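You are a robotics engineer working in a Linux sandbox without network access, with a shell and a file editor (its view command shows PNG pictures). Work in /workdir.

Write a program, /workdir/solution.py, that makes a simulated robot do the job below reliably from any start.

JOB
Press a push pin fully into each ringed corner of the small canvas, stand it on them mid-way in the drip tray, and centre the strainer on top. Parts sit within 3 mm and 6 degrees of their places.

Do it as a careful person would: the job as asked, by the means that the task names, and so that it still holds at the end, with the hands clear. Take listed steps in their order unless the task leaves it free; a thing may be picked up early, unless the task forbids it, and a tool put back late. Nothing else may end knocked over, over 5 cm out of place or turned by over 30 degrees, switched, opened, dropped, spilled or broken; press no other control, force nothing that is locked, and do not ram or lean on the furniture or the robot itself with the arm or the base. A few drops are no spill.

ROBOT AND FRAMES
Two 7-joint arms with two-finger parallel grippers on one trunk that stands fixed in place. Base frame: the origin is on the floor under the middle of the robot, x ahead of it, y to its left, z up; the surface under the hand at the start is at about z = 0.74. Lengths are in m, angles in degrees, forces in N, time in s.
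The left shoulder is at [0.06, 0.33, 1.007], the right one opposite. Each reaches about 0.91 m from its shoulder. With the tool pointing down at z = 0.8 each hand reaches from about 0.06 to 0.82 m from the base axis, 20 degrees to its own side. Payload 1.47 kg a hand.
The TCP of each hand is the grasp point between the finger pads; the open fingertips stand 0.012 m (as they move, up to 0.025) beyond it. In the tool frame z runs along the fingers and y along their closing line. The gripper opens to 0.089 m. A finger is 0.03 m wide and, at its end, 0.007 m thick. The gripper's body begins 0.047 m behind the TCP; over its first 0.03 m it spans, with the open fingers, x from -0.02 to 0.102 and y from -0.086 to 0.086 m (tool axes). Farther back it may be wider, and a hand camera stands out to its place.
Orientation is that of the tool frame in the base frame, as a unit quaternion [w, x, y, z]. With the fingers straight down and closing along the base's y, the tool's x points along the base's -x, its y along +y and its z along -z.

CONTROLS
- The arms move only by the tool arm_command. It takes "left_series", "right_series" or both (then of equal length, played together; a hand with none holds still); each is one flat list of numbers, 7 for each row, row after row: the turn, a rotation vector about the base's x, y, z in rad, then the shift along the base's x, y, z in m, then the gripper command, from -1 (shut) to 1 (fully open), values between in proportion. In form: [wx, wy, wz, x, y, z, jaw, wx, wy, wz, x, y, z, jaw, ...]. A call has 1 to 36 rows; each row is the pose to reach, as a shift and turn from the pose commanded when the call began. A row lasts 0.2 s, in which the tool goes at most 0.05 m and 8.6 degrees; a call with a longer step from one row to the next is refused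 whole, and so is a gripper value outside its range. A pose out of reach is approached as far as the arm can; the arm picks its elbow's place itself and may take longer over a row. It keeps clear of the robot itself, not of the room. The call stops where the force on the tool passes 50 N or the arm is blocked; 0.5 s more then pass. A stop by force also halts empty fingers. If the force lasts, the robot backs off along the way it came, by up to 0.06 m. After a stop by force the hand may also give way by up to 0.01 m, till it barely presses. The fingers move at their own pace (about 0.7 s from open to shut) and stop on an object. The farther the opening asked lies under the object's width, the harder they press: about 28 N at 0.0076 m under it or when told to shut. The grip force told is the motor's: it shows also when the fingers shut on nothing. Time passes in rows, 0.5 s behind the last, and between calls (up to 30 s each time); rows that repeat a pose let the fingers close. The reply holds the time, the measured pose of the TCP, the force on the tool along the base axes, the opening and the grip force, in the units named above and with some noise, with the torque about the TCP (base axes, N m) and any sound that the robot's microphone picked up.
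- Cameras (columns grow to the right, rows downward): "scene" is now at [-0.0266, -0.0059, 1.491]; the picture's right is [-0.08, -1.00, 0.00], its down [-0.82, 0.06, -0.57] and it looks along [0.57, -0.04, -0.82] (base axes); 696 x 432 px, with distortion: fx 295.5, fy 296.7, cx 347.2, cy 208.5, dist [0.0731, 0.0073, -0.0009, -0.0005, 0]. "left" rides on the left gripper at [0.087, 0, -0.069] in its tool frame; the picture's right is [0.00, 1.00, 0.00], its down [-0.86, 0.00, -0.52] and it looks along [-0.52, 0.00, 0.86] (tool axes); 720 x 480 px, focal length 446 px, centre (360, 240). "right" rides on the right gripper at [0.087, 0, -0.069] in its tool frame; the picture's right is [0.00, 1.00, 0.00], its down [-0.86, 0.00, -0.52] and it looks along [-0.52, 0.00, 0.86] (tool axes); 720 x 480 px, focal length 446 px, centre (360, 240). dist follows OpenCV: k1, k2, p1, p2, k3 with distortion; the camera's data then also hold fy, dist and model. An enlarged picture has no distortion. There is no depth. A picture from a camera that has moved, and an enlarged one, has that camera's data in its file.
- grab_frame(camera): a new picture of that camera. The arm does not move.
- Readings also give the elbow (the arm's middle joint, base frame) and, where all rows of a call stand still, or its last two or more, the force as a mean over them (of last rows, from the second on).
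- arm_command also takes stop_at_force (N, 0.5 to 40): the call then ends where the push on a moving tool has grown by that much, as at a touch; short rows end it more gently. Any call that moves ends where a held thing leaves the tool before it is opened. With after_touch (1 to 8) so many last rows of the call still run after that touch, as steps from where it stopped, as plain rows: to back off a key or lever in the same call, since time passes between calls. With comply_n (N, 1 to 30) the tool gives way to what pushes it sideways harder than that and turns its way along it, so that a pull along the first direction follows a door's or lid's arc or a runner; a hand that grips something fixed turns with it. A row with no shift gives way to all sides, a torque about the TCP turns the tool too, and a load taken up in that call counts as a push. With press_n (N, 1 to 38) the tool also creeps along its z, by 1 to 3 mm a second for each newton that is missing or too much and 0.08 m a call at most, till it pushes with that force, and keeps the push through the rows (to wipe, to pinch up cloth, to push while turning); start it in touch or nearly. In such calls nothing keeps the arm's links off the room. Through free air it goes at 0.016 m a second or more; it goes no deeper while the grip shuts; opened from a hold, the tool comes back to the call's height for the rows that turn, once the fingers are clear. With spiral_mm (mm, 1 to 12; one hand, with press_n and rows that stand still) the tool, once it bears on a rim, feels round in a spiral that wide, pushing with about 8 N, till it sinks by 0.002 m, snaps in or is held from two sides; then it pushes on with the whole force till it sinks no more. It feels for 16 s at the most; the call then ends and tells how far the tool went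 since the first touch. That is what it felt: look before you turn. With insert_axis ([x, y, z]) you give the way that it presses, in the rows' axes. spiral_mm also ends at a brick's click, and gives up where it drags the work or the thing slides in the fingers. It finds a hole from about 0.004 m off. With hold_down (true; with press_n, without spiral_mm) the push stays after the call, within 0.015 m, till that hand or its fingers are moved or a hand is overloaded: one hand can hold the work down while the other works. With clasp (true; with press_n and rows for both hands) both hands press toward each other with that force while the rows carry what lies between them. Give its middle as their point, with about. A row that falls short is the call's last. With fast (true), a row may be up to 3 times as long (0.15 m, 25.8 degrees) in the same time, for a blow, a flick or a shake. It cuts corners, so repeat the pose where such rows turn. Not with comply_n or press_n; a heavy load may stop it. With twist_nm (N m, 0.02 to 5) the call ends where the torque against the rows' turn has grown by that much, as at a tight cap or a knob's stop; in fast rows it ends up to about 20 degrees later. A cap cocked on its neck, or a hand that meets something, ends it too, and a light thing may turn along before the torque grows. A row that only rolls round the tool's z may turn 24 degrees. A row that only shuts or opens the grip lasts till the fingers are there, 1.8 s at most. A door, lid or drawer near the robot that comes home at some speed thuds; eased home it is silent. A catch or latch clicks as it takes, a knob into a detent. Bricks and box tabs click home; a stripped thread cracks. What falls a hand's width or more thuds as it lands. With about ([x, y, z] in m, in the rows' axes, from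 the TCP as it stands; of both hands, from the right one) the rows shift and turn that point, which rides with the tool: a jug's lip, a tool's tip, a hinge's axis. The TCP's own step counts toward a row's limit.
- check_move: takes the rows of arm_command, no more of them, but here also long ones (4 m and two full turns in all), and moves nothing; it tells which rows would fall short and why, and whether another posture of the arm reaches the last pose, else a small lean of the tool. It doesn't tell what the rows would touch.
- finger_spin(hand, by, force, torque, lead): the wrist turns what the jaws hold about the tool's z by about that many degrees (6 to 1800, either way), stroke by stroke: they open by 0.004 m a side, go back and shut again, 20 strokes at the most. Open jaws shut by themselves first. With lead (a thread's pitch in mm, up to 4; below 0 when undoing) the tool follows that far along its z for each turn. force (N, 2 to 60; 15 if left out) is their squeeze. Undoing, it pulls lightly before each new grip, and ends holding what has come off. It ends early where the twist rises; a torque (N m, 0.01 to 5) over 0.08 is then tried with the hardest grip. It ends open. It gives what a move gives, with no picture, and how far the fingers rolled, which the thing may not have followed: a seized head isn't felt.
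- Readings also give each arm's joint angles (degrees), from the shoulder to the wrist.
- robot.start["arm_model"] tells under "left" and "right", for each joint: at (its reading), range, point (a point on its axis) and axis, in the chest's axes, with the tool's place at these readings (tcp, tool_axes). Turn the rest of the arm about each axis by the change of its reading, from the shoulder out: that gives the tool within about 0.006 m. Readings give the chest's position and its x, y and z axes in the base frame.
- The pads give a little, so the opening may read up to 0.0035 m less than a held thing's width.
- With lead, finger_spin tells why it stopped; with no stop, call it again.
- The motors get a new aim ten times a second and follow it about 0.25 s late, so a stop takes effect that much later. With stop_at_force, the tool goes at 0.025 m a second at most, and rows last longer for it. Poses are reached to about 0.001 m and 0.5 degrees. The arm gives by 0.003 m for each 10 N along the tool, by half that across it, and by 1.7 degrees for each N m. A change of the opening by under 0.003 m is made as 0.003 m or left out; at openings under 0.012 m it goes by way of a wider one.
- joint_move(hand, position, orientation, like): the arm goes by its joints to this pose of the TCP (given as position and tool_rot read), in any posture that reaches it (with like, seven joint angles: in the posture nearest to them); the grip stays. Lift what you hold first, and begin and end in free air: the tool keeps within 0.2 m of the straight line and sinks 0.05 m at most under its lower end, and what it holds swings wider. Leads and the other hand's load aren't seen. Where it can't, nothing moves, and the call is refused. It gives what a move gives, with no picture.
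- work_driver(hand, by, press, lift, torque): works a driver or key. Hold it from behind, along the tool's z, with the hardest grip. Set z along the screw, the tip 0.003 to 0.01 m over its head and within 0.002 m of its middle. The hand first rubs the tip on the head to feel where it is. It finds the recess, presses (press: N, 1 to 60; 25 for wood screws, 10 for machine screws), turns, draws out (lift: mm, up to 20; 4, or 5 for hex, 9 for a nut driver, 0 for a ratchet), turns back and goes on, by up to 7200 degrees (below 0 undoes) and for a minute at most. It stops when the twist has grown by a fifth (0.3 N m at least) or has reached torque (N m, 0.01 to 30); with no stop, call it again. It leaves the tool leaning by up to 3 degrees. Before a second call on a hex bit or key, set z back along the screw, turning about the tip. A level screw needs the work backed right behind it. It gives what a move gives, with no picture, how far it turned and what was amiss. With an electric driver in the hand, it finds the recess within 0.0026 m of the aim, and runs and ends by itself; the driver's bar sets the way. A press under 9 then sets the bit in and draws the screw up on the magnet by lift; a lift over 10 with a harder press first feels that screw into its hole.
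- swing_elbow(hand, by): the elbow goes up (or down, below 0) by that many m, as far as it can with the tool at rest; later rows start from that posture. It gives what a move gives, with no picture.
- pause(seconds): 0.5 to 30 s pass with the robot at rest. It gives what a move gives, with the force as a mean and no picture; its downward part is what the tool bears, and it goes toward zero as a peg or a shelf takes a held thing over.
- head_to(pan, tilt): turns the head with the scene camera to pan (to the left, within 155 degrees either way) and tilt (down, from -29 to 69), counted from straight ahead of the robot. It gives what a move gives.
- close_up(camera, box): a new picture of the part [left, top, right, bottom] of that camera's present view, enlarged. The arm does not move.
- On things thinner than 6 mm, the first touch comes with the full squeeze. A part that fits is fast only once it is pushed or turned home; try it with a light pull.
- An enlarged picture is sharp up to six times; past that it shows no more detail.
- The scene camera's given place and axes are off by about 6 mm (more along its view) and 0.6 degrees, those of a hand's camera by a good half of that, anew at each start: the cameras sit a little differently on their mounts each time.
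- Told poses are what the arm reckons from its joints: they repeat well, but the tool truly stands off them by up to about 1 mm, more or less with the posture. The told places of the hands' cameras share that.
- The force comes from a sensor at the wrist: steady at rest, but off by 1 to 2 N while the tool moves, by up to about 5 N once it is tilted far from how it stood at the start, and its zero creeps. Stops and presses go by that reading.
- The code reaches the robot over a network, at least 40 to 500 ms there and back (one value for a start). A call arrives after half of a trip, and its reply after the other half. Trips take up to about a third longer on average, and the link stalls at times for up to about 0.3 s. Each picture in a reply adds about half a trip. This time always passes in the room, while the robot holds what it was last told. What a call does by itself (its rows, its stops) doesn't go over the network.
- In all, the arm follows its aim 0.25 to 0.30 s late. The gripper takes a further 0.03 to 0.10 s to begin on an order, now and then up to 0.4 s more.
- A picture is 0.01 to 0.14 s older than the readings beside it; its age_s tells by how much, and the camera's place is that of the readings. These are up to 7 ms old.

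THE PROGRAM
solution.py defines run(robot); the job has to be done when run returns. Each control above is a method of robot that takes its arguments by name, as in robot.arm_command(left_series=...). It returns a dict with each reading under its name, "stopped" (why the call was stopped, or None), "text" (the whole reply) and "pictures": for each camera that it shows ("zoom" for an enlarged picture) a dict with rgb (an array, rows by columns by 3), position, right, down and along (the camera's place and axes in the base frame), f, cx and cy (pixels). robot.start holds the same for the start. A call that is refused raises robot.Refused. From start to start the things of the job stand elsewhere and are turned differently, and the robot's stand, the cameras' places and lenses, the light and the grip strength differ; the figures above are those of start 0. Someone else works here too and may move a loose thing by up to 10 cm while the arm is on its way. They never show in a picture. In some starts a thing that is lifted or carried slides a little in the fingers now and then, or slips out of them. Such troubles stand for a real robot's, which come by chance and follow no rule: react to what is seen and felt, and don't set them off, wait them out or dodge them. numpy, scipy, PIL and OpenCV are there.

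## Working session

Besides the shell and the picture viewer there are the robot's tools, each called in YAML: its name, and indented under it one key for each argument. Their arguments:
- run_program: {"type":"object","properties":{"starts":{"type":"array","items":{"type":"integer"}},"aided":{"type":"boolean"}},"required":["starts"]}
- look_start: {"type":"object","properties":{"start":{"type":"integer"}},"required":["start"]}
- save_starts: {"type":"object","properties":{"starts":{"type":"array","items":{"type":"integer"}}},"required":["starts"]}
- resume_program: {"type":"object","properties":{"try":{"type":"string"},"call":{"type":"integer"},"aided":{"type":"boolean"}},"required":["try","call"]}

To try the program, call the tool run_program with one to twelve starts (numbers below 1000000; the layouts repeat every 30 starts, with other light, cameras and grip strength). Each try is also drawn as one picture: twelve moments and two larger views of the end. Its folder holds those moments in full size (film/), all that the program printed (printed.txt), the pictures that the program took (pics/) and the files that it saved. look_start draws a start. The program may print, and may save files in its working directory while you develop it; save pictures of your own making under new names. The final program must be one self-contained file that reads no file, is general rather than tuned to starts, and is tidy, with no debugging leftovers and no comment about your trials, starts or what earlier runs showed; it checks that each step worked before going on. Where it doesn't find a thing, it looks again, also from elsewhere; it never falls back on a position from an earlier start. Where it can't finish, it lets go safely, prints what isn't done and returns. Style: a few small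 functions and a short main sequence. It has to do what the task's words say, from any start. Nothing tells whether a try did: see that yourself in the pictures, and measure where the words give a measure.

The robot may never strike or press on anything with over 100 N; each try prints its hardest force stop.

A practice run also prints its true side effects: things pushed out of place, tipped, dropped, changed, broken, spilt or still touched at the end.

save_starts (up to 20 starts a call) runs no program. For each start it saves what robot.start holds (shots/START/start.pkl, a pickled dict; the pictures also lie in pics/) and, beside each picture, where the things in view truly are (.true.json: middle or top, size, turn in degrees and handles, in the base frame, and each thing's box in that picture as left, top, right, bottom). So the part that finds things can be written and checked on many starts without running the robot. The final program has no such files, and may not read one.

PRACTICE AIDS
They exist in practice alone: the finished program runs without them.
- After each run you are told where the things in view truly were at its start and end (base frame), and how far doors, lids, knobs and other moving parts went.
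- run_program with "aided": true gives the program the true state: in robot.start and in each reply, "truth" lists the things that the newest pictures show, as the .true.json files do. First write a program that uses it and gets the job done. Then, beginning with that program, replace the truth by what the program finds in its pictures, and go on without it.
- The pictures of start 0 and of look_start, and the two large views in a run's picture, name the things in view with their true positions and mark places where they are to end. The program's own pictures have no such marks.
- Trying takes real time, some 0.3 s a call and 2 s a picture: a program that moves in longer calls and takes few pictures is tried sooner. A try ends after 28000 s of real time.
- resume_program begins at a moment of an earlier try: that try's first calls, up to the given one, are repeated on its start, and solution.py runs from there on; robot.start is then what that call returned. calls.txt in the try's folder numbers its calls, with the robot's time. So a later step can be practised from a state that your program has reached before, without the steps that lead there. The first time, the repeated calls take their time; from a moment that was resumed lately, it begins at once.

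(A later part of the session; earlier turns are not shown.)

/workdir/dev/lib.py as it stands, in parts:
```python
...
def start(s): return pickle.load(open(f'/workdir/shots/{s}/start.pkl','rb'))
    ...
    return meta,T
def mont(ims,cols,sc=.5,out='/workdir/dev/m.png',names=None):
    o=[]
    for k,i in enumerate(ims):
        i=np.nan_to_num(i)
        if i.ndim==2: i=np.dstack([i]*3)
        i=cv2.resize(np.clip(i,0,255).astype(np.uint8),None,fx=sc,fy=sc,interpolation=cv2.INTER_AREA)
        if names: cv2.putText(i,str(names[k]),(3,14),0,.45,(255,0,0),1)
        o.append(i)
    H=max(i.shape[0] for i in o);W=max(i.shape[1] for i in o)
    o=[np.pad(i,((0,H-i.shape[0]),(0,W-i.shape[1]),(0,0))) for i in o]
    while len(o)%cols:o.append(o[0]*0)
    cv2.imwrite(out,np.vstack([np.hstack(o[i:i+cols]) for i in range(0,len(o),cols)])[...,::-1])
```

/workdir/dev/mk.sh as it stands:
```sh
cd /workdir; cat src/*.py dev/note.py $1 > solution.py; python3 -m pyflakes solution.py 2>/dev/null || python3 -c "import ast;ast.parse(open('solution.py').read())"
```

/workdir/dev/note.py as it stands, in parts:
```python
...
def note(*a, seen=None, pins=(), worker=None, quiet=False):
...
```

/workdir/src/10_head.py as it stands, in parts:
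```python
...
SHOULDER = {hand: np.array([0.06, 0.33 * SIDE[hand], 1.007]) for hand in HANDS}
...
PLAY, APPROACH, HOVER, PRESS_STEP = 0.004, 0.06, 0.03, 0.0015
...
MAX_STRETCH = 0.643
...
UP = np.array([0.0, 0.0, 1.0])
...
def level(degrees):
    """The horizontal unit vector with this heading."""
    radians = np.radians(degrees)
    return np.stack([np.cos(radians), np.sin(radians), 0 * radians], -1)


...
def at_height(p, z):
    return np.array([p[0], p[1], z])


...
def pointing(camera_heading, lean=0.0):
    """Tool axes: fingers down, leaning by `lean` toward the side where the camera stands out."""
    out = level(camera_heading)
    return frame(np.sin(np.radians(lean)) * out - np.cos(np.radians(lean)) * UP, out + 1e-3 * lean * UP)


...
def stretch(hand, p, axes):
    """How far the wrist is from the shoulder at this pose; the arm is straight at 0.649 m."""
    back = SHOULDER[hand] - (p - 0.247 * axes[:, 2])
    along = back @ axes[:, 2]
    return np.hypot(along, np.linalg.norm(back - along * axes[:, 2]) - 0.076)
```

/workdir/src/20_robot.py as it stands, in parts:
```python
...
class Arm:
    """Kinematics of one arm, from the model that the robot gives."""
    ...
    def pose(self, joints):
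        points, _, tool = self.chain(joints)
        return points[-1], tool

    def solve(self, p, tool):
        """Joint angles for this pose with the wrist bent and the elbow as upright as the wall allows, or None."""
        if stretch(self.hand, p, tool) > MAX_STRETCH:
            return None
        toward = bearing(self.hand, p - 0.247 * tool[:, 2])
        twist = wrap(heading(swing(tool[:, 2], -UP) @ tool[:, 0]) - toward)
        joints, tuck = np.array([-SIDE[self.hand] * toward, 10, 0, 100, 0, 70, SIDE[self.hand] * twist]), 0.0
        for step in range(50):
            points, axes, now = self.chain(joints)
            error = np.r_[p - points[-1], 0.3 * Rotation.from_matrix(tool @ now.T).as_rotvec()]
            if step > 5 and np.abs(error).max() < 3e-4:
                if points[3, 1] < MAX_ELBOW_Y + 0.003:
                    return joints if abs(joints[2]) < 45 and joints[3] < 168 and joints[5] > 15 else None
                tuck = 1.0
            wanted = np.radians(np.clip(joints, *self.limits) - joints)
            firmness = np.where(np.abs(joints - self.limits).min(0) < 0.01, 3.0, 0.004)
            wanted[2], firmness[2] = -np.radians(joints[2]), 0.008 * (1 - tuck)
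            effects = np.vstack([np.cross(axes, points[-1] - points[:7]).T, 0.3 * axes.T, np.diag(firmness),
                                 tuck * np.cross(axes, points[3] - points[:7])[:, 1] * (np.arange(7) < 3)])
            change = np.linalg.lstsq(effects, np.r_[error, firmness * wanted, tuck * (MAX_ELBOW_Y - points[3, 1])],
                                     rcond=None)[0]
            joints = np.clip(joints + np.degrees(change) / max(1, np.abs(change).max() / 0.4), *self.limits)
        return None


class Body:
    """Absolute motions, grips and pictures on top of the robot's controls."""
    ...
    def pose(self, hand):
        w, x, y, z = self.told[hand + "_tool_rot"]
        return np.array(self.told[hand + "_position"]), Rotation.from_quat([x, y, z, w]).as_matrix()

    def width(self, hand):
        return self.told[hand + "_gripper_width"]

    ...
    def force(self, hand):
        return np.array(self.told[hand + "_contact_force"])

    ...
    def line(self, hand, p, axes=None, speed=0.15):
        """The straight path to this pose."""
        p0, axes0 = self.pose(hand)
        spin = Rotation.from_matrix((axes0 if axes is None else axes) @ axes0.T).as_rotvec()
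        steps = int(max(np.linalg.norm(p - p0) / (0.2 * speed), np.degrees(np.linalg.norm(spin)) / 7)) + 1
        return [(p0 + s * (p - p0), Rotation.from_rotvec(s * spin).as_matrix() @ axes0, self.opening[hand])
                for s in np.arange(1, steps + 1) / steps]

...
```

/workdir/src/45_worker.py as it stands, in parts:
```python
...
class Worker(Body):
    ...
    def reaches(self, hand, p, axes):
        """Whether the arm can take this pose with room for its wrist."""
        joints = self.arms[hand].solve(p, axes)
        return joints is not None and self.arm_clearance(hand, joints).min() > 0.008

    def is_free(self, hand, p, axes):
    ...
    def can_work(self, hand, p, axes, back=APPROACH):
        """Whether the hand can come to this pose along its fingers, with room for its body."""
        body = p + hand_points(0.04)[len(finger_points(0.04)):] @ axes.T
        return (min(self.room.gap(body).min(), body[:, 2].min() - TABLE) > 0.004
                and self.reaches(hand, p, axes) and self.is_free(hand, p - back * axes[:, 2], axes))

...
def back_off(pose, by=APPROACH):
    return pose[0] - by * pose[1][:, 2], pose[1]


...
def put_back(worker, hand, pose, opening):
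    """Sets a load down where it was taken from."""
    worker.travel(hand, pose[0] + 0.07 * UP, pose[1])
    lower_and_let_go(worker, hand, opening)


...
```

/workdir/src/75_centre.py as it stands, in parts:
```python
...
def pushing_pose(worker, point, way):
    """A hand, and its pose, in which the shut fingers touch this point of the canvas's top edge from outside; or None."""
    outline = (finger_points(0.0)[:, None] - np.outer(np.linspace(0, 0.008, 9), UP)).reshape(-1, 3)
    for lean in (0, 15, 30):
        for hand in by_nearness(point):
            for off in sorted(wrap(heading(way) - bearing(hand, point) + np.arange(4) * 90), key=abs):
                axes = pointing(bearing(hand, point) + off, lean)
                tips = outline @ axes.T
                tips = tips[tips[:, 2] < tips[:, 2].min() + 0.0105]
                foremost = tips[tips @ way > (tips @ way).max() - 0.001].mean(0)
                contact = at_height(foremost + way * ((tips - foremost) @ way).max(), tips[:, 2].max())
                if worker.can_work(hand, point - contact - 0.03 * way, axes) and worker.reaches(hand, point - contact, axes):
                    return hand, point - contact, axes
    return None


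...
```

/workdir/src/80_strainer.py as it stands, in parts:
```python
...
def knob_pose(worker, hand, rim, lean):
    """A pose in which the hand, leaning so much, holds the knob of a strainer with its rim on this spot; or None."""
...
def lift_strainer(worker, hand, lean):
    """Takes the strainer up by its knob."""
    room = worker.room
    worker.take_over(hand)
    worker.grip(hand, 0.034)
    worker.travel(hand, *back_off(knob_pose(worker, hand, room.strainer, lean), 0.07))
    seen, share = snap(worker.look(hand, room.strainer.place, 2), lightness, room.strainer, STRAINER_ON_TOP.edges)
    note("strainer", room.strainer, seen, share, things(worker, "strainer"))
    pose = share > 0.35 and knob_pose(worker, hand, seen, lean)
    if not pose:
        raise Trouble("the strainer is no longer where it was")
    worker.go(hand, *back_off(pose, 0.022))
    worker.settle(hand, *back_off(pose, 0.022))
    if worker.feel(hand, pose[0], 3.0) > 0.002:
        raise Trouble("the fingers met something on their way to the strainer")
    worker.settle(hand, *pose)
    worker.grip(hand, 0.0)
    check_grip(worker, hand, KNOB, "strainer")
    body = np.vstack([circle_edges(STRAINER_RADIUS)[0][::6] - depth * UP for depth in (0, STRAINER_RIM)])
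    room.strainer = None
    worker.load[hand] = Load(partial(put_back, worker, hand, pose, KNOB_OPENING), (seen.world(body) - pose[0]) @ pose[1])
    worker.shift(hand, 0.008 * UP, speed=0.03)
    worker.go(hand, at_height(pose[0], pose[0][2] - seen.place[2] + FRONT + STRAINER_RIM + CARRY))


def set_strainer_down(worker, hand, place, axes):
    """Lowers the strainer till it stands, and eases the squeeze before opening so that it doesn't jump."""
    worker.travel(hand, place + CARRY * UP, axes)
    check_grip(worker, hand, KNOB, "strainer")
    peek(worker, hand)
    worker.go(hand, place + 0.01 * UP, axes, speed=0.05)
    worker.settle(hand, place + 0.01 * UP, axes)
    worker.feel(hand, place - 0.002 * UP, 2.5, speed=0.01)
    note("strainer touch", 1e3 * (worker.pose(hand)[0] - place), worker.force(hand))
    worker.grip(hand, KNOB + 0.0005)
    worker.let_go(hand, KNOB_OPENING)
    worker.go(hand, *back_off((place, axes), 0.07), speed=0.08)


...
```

View /workdir/runs/049_start53/film.png

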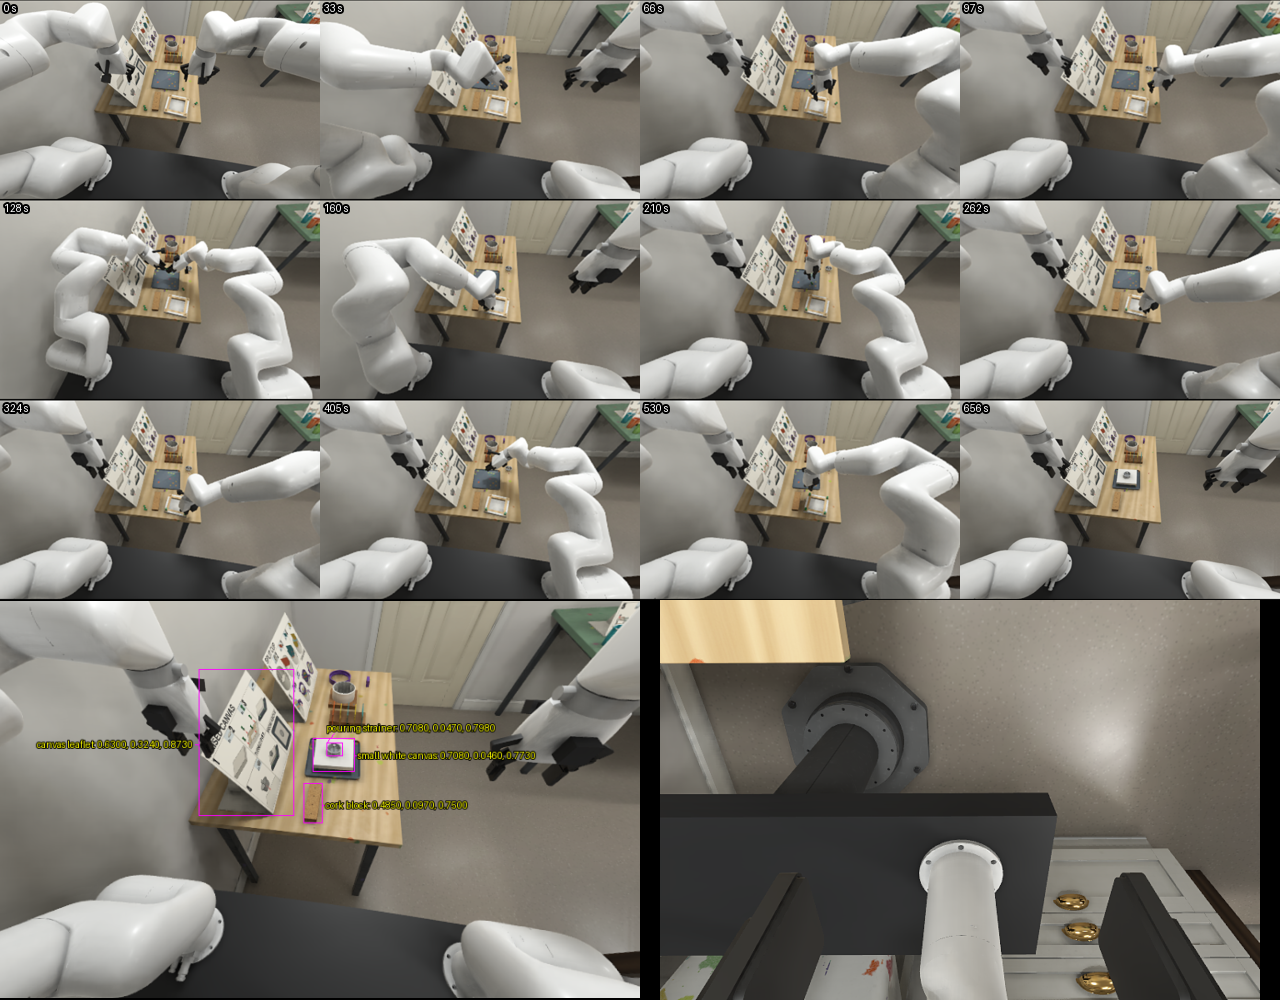

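```bash
cd /workdir; python3 - <<'E'
import re
def sub(f,a,b,n=1):
    s=open(f).read(); assert s.count(a)>=1,(f,a); 
    if n==1: assert s.count(a)==1,(f,a,s.count(a))
    open(f,'w').write(s.replace(a,b))
f='src/20_robot.py'
sub(f,'''        """Joint angles for this pose with the wrist bent and the elbow as upright as the wall allows, or None."""
        if stretch(self.hand, p, tool) > MAX_STRETCH:
            return None
''','''        """Joint angles for this pose with the elbow as upright as the wall allows, or None."""
''')
sub(f,'''                    return joints if abs(joints[2]) < 45 and joints[3] < 168 and joints[5] > 15 else None
''','''                    return joints
''')
sub(f,'''*self.limits)
        return None
''','''*self.limits)
        return None

    def easy_posture(self, p, tool):
        """The same, but only if that leaves elbow and wrist some bend for small moves from there."""
        joints = self.solve(p, tool) if stretch(self.hand, p, tool) < MAX_STRETCH else None
        return joints if joints is not None and abs(joints[2]) < 45 and joints[3] < 168 and joints[5] > 15 else None
''')
f='src/45_worker.py'
sub(f,'''        joints = self.arms[hand].solve(p, axes)
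        return joints is not None''','''        joints = self.arms[hand].easy_posture(p, axes)
        return joints is not None''',2)
sub(f,"pose[0] + 0.07 * UP, pose[1])","pose[0] + APPROACH * UP, pose[1])")
f='src/80_strainer.py'
sub(f,"back_off(knob_pose(worker, hand, room.strainer, lean), 0.07))","back_off(knob_pose(worker, hand, room.strainer, lean)))")
sub(f,"back_off((place, axes), 0.07), speed","back_off((place, axes)), speed")
f='src/75_centre.py'
sub(f,'''                if worker.can_work(hand, point - contact - 0.03 * way, axes) and worker.reaches(hand, point - contact, axes):
''','''                if all(worker.can_work(hand, point - contact - by * way, axes) for by in (0.01, 0)):
''')
E
grep -n "solve(" src/*.py; python3 - <<'E'
exec(open('/workdir/dev/lib.py').read())
s=start(17)
print(s['arm_model']['left']['range'])
A=Arm('left',s)
# how far beyond the planner's limit does solve still work?
for lean in (0,20,38):
  for tgt in (0.640,0.643,0.645,0.647,0.648,0.6485):
    ax=pointing(-35,lean)
    lo,hi=.3,1.2
    for _ in range(30):
        m=(lo+hi)/2; p=at_height(SHOULDER['left']+m*level(-35),.83)
        if stretch('left',p,ax)>tgt: hi=m
        else: lo=m
    j=A.solve(p,ax); print(lean,tgt,round(m,3),None if j is None else j.round(0))
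E
python3 -c "
import json;print(json.load(open('/workdir/shots/0/pics/000_scene.true.json')))" | cut -c1-900
```

```text
src/20_robot.py:70:    def solve(self, p, tool):
src/20_robot.py:94:        joints = self.solve(p, tool) if stretch(self.hand, p, tool) < MAX_STRETCH else None
src/45_worker.py:23:        self.parked = {hand: self.arms[hand].solve(*PARKING[hand]) for hand in HANDS}
src/45_worker.py:79:        begin, end = self.joints(hand), self.arms[hand].solve(p, axes)
[[-175.0, 175.0], [-116.0, 118.0], [-175.0, 175.0], [-3.0, 181.0], [-175.0, 175.0], [-95.0, 178.0], [-175.0, 175.0]]
0 0.64 0.712 [35. 63.  0. 42. -0. 75.  0.]
0 0.643 0.715 [35. 65.  0. 38. -0. 76.  0.]
0 0.645 0.717 [35. 67.  0. 35. -0. 78.  0.]
0 0.647 0.719 [35. 69.  0. 32. -0. 80.  0.]
0 0.648 0.72 [35. 70.  0. 29. -0. 81.  0.]
0 0.6485 0.721 [35. 71.  0. 27. -0. 81.  0.]
20 0.64 0.795 [35. 67.  0. 42. -0. 51.  0.]
20 0.643 0.798 [35. 69.  0. 38. -0. 53.  0.]
20 0.645 0.8 [35. 71.  0. 35. -0. 54.  0.]
20 0.647 0.802 [35. 73.  0. 31. -0. 56.  0.]
20 0.648 0.803 [35. 74.  0. 28. -0. 57.  0.]
20 0.6485 0.804 [35. 75.  0. 27. -0. 58.  0.]
38 0.64 0.851 [35. 72.  0. 42. -0. 28.  0.]
38 0.643 0.854 [35. 74.  0. 38. -0. 30.  0.]
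38 0.645 0.856 [35. 76.  0. 35. -0. 31.  0.]
38 0.647 0.858 [35. 78.  0. 31. -0. 33.  0.]
38 0.648 0.859 [35. 79.  0. 29. -0. 34.  0.]
38 0.6485 0.86 [35. 81.  0. 26. -0. 35.  0.]
{'time_s': 0.0, 'things': [{'name': 'small white canvas', 'centre': [0.416, 0.024, 0.748], 'size': [0.15, 0.15, 0.017], 'yaw': -154.0, 'tilt': 0, 'foot_top_z': [0.74, 0.757], 'box': [291, 201, 360, 264]}, {'name': 'pouring strainer', 'centre': [0.657, -0.296, 0.757], 'size': [0.054, 0.053, 0.034], 'yaw': 119.0, 'tilt': 0, 'foot_top_z': [0.74, 0.774], 'box': [408, 155, 425, 169]}, {'name': 'large push pin', 'centre': [0.692, 0.063, 0.751], 'size': [0.015, 0.015, 0.029], 'yaw': 120.0, 'tilt': 92, 'foot_top_z': [0.74, 0.762], 'box': [307, 157, 313, 165]}, {'name': 'large push pin', 'centre': [0.614, -0.099, 0.751], 'size': [0.015, 0.015, 0.029], 'yaw': -146.0, 'tilt': 92, 'foot_top_z': [0.74, 0.762], 'box': [355, 173, 363, 180]}, {'name': 'large push pin', 'centre': [0.635, 0.179, 0.747], 'size': [0.015, 0.015, 0.029], 'yaw': 140.0, 'tilt': 92, 'foot_top_z': [0.736, 0.758], 'box': [271, 173
```

```bash
cd /workdir; cat > dev/f18.py <<'E'


import sys as _sys
_inner = Body.call; _TL = [None]
def _traced(self, control, **k):
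    r = _inner(self, control, **k)
    if control == 'arm_command' and self.room.tray:
        hand = 'left' if 'left_series' in k else 'right'
        p = self.pose(hand)[0]
        if p[2] < 0.83 and np.abs(p - self.room.tray.place)[:2].max() < 0.16:
            q = self.robot.grab_frame(camera='scene'); tr = q['truth']
            t = [t for t in (tr['things'] if isinstance(tr, dict) else tr) if 'tray' in t['name']]
            if t:
                now = np.r_[1e3 * np.array(t[0]['centre'][:2]), t[0]['yaw']]
                if _TL[0] is None or np.abs(now - _TL[0]).max() > 0.5:
                    f = _sys._getframe(1); st = []
                    while f and len(st) < 5: st.append(f'{f.f_code.co_name}:{f.f_lineno}'); f = f.f_back
                    note('TRAY', now, None if _TL[0] is None else now - _TL[0], hand, (1e3 * p).round(1), self.force(hand), round(1e3 * self.width(hand), 1), ' '.join(st[1:]))
                    _TL[0] = now
    return r
Body.call = _traced
E
sh dev/mk.sh dev/f18.py
```

```text
(no output)
```

run_program:
  starts: [47,53,52,32,40,43]
  aided: true

```text
start 47: the program ran to its end; ended at 911 s after 651 calls; force stops 0; side effects: none; picture: runs/050_start47/film.png
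truly, at the start (base frame, m): small white canvas middle [0.438, 0.0, 0.748], turned 1.0 degrees; pouring strainer middle [0.645, -0.076, 0.757], turned 110.0 degrees; large push pin middle [0.455, 0.2, 0.747], turned 46.0 degrees; large push pin middle [0.666, 0.017, 0.751], turned 169.0 degrees; large push pin middle [0.567, 0.124, 0.753], turned -90.0 degrees; large push pin middle [0.506, 0.11, 0.754], turned -12.0 degrees; cork block middle [0.435, 0.147, 0.75], turned 0.0 degrees; canvas leaflet middle [0.578, 0.383, 0.873], turned -2.0 degrees; drip tray middle [0.655, 0.102, 0.747], turned 0.0 degrees
truly, at the end (base frame, m): small white canvas middle [0.657, 0.1, 0.773], turned 90.0 degrees; pouring strainer middle [0.658, 0.1, 0.799], turned 122.0 degrees; canvas leaflet middle [0.578, 0.383, 0.873], turned -2.0 degrees; cork block middle [0.435, 0.147, 0.75], turned 0.0 degrees
Mishap: a pin is no longer where it was.
Mishap: the strainer is no longer where it was.
Mishap: the strainer is no longer where it was.
Mishap: the strainer is no longer where it was.

start 53: the program ran to its end; ended at 706 s after 471 calls; force stops 0; side effects: none; picture: runs/050_start53/film.png
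truly, at the start (base frame, m): small white canvas middle [0.467, -0.046, 0.748], turned -8.0 degrees; pouring strainer middle [0.843, -0.125, 0.757], turned 140.0 degrees; large push pin middle [0.432, 0.173, 0.747], turned -61.0 degrees; large push pin middle [0.622, -0.083, 0.747], turned -65.0 degrees; large push pin middle [0.409, 0.165, 0.747], turned -4.0 degrees; large push pin middle [0.498, -0.172, 0.747], turned 49.0 degrees; canvas leaflet middle [0.63, 0.324, 0.873], turned 1.0 degrees; cork block middle [0.485, 0.097, 0.75], turned 0.0 degrees; drip tray middle [0.705, 0.052, 0.747], turned 0.0 degrees
truly, at the end (base frame, m): small white canvas middle [0.705, 0.051, 0.773], turned 180.0 degrees; pouring strainer middle [0.706, 0.052, 0.798], turned 156.0 degrees; large push pin middle [0.643, 0.113, 0.759], turned 29.0 degrees; large push pin middle [0.767, -0.011, 0.758], turned 168.0 degrees; large push pin middle [0.643, -0.01, 0.759], turned 25.0 degrees; large push pin middle [0.767, 0.113, 0.759], turned -90.0 degrees; canvas leaflet middle [0.63, 0.324, 0.873], turned 1.0 degrees; cork block middle [0.485, 0.097, 0.75], turned 0.0 degrees
Mishap: a pin is no longer where it was.

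start 52: the program ran to its end; ended at 669 s after 541 calls; force stops 0; side effects: none; picture: runs/050_start52/film.png
truly, at the start (base frame, m): small white canvas middle [0.383, -0.022, 0.748], turned 75.0 degrees; pouring strainer middle [0.648, -0.07, 0.757], turned -116.0 degrees; large push pin middle [0.589, -0.089, 0.747], turned -178.0 degrees; large push pin middle [0.514, -0.026, 0.747], turned -129.0 degrees; large push pin middle [0.299, 0.215, 0.747], turned -52.0 degrees; large push pin middle [0.365, 0.093, 0.747], turned -175.0 degrees; canvas leaflet middle [0.572, 0.378, 0.873], turned 9.0 degrees; cork block middle [0.385, 0.147, 0.75], turned 0.0 degrees; drip tray middle [0.605, 0.102, 0.747], turned 0.0 degrees
truly, at the end (base frame, m): small white canvas middle [0.606, 0.102, 0.773], turned -1.0 degrees; pouring strainer middle [0.605, 0.103, 0.798], turned -102.0 degrees; canvas leaflet middle [0.572, 0.378, 0.873], turned 9.0 degrees; cork block middle [0.385, 0.147, 0.75], turned 0.0 degrees

start 32: the program ran to its end; ended at 765 s after 575 calls; force stops 0; side effects: none; picture: runs/050_start32/film.png
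truly, at the start (base frame, m): small white canvas middle [0.476, -0.091, 0.748], turned -15.0 degrees; pouring strainer middle [0.778, -0.115, 0.757], turned -131.0 degrees; large push pin middle [0.632, 0.011, 0.751], turned 116.0 degrees; large push pin middle [0.589, 0.067, 0.747], turned 163.0 degrees; large push pin middle [0.579, 0.115, 0.747], turned -31.0 degrees; large push pin middle [0.685, -0.041, 0.751], turned 98.0 degrees; cork block middle [0.485, 0.097, 0.75], turned 0.0 degrees; canvas leaflet middle [0.636, 0.345, 0.873], turned -11.0 degrees; drip tray middle [0.705, 0.052, 0.747], turned 0.0 degrees
truly, at the end (base frame, m): small white canvas middle [0.706, 0.051, 0.773], turned 91.0 degrees; pouring strainer middle [0.706, 0.051, 0.798], turned -118.0 degrees; canvas leaflet middle [0.636, 0.345, 0.873], turned -11.0 degrees; cork block middle [0.485, 0.097, 0.75], turned 0.0 degrees
Mishap: the right hand doesn't hold the strainer.

start 40: the program ran to its end; ended at 858 s after 646 calls; force stops 0; side effects: none; picture: runs/050_start40/film.png
truly, at the start (base frame, m): small white canvas middle [0.386, -0.087, 0.748], turned 108.0 degrees; pouring strainer middle [0.685, -0.153, 0.757], turned -138.0 degrees; large push pin middle [0.553, 0.078, 0.751], turned 83.0 degrees; large push pin middle [0.467, 0.037, 0.747], turned -70.0 degrees; large push pin middle [0.649, -0.068, 0.747], turned -117.0 degrees; large push pin middle [0.562, -0.073, 0.747], turned 122.0 degrees; canvas leaflet middle [0.547, 0.32, 0.873], turned 1.0 degrees; cork block middle [0.385, 0.097, 0.75], turned 0.0 degrees; drip tray middle [0.605, 0.052, 0.747], turned 0.0 degrees
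truly, at the end (base frame, m): small white canvas middle [0.606, 0.054, 0.773], turned 89.0 degrees; pouring strainer middle [0.606, 0.054, 0.798], turned -119.0 degrees; large push pin middle [0.545, 0.118, 0.759], turned -147.0 degrees; large push pin middle [0.542, -0.006, 0.759], turned -133.0 degrees; large push pin middle [0.666, -0.009, 0.759], turned -68.0 degrees; large push pin middle [0.669, 0.115, 0.759], turned -47.0 degrees; canvas leaflet middle [0.547, 0.32, 0.873], turned 1.0 degrees; cork block middle [0.385, 0.097, 0.75], turned 0.0 degrees
Mishap: the pin's head doesn't stand out of the fingers.

start 43: the program ran to its end; ended at 668 s after 537 calls; force stops 0; side effects: none; picture: runs/050_start43/film.png
truly, at the start (base frame, m): small white canvas middle [0.398, -0.054, 0.748], turned -2.0 degrees; pouring strainer middle [0.654, -0.144, 0.757], turned -173.0 degrees; large push pin middle [0.413, -0.151, 0.747], turned 106.0 degrees; large push pin middle [0.477, 0.153, 0.747], turned -146.0 degrees; large push pin middle [0.45, 0.167, 0.747], turned 126.0 degrees; large push pin middle [0.525, 0.119, 0.751], turned -178.0 degrees; canvas leaflet middle [0.523, 0.318, 0.873], turned -2.0 degrees; cork block middle [0.385, 0.097, 0.75], turned 0.0 degrees; drip tray middle [0.605, 0.052, 0.747], turned 0.0 degrees
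truly, at the end (base frame, m): small white canvas middle [0.605, 0.052, 0.773], turned 90.0 degrees; pouring strainer middle [0.605, 0.052, 0.799], turned -156.0 degrees; large push pin middle [0.667, -0.01, 0.759], turned -21.0 degrees; large push pin middle [0.544, 0.115, 0.759], turned -65.0 degrees; large push pin middle [0.667, 0.114, 0.759], turned 97.0 degrees; large push pin middle [0.543, -0.009, 0.758], turned 105.0 degrees; canvas leaflet middle [0.523, 0.318, 0.873], turned -2.0 degrees; cork block middle [0.385, 0.097, 0.75], turned 0.0 degrees
```

```bash
cd /workdir; for s in 47 53 52 32 40 43; do echo == $s; grep -E "TRAY" runs/050_start$s/log.txt | cut -c1-230; done; echo; grep -A14 "checkpoint centred" runs/050_start47/log.txt | grep -E "strainer|TROUBLE" | cut -c1-250
```

```text
== 47
[102 198s r164] TRAY [655. 102.   0.] None right [499.3  63.3 824.1] [-0.1 -0.4 -0.4] 13.7 go:279 find_ring_below:1539 insert_pin:1554 fit_pin:1611
[300 507s r428] TRAY [656. 102.   0.] [1. 0. 0.] left [614.7 149.2 773.4] [ 0.  -0.8  0.5] 14.9 feel:317 lay_pin_down:1427 fit_pin:1606 press_in_pins:1630
[318 537s r456] TRAY [656. 101.   0.] [ 0. -1.  0.] left [623.7 157.6 769.7] [ 0.3 -0.4  2.4] 14.9 grip:321 pick_pin:1397 fit_pin:1604 press_in_pins:1630
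== 53
[112 192s r163] TRAY [705.  52.   0.] None right [618.2 -84.9 801.3] [0.1 0.  0.4] 22.4 go:279 pick_pin:1383 fit_pin:1604 press_in_pins:1630
== 52
[203 298s r254] TRAY [605. 102.   0.] None left [567.2 144.2 788.5] [-0.2 -0.3  0.4] 14.8 go:279 lay_pin_down:1426 fit_pin:1606 press_in_pins:1630
== 32
[50 105s r90] TRAY [705.  52.   0.] None left [641.5  16.2 804.8] [ 0.2 -0.2  0.5] 22.4 go:279 pick_pin:1383 fit_pin:1604 press_in_pins:1630
[284 445s r372] TRAY [706.  52.   0.] [1. 0. 0.] right [687.8 -31.8 781.6] [-0.6  0.2  3.9] 0.0 drag:1213 fit_pin:1598 press_in_pins:1630 persist:2129
== 40
[49 100s r91] TRAY [605.  52.   0.] None left [543.   78.  805.5] [ 0.1 -0.4 -0.1] 22.7 go:279 pick_pin:1383 fit_pin:1604 press_in_pins:1630
[57 110s r103] TRAY [604.  52.   0.] [-1.  0.  0.] left [539.7  78.9 769.9] [0.4 0.  2.5] 14.7 grip:321 pick_pin:1397 fit_pin:1604 press_in_pins:1630
[161 255s r219] TRAY [605.  52.   0.] [1. 0. 0.] left [543.3 101.7 770. ] [-0.2  0.7  2.2] 22.4 settle:290 pick_pin:1396 fit_pin:1604 press_in_pins:1630
[162 257s r221] TRAY [605.  53.   0.] [0. 1. 0.] left [543.2 100.1 770. ] [-0.3 -1.7  3. ] 15.0 grip:321 pick_pin:1397 fit_pin:1604 press_in_pins:1630
[175 284s r247] TRAY [606.  53.   0.] [1. 0. 0.] left [542.6 103.3 769.7] [-0.7  0.1  1.3] 15.0 feel:317 lay_pin_down:1427 free_hands:1230 persist:2134
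[388 593s r499] TRAY [606.  52.   0.] [ 0. -1.  0.] left [539.3 102.  771.4] [-0.1  0.9  4.5] 22.7 settle:290 pick_pin:1396 fit_pin:1604 press_in_pins:1630
[389 595s r501] TRAY [606.  54.  -1.] [ 0.  2. -1.] left [538.9 100.3 771.4] [ 0.6 -1.6  3.6] 15.0 grip:321 pick_pin:1397 fit_pin:1604 press_in_pins:1630
== 43
[58 106s r94] TRAY [605.  52.   0.] None right [554.8   7.7 787.6] [0.  0.4 0. ] 27.9 go:279 lay_pin_down:1426 fit_pin:1606 press_in_pins:1630

[417 712s r620] strainer on top None [([0.645, -0.076, 0.757], 0, 110.0)]
[421 720s r624] strainer Spot([646.4 -75.4],0.0) Spot([646.5 -77. ],0.0) 0.7666666666666667 [([0.645, -0.076, 0.757], 0, 110.0)]
[421 720s r624] TROUBLE the strainer is no longer where it was
[440 753s r650] strainer on top None [([0.645, -0.076, 0.757], 0, 110.0)]
[444 760s r655] strainer Spot([646.3 -75.3],0.0) Spot([646.2 -77.1],0.0) 0.75 [([0.645, -0.076, 0.757], 0, 110.0)]
[444 760s r655] TROUBLE the strainer is no longer where it was
[462 792s r682] strainer on top None [([0.645, -0.076, 0.757], 0, 110.0)]
[466 800s r687] strainer Spot([646.5 -75.3],0.0) Spot([646.2 -77. ],0.0) 0.75 [([0.645, -0.076, 0.757], 0, 110.0)]
[466 800s r687] TROUBLE the strainer is no longer where it was
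[484 829s r711] strainer on top None [([0.645, -0.076, 0.757], 0, 110.0)]
[488 837s r715] strainer Spot([646.4 -75.7],0.0) Spot([645.1 -75.8],0.0) 1.0 [([0.645, -0.076, 0.757], 0, 110.0)]
[503 858s r729] strainer touch [ 0.3883 -0.2516  0.0829] [ 0.6 -0.3 -0.1]
[509 868s r736] strainer on top Spot([659.4 100.3],0.0) [([0.658, 0.101, 0.799], 0, 122.0)]
[513 875s r740] strainer Spot([659.4 100.3],0.0) Spot([659.  100.3],0.0) 0.65 [([0.658, 0.101, 0.799], 0, 122.0)]
[530 897s r760] strainer touch [ 0.4868 -0.1098  0.3   ] [ 0.4  0.  -0.1]
[536 907s r768] strainer on top Spot([658.5  99.8],0.0) [([0.658, 0.1, 0.799], 0, 122.0)]
```

```bash
cd /workdir; python3 - <<'E'
import cv2,glob,numpy as np
fs=sorted(glob.glob('runs/049_start53/film/*.png')); ims=[cv2.imread(f) for f in fs]; print(ims[0].shape)
H,W=ims[0].shape[:2]; s=W/320
o=[]
for f,i in zip(fs,ims):
    c=cv2.resize(i[int(58*s):int(100*s),int(142*s):int(190*s)],(336,294),interpolation=cv2.INTER_CUBIC)
    cv2.line(c,(60,0),(60,294),(0,0,255),1); cv2.line(c,(262,0),(262,294),(0,0,255),1)
    cv2.putText(c,f.split('/')[-1],(3,14),0,.5,(255,0,0),1); o.append(c)
cv2.imwrite('dev/m.png',np.vstack([np.hstack(o[k:k+4]) for k in (0,4,8)]))
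E
```

```text
(400, 640, 3)
```

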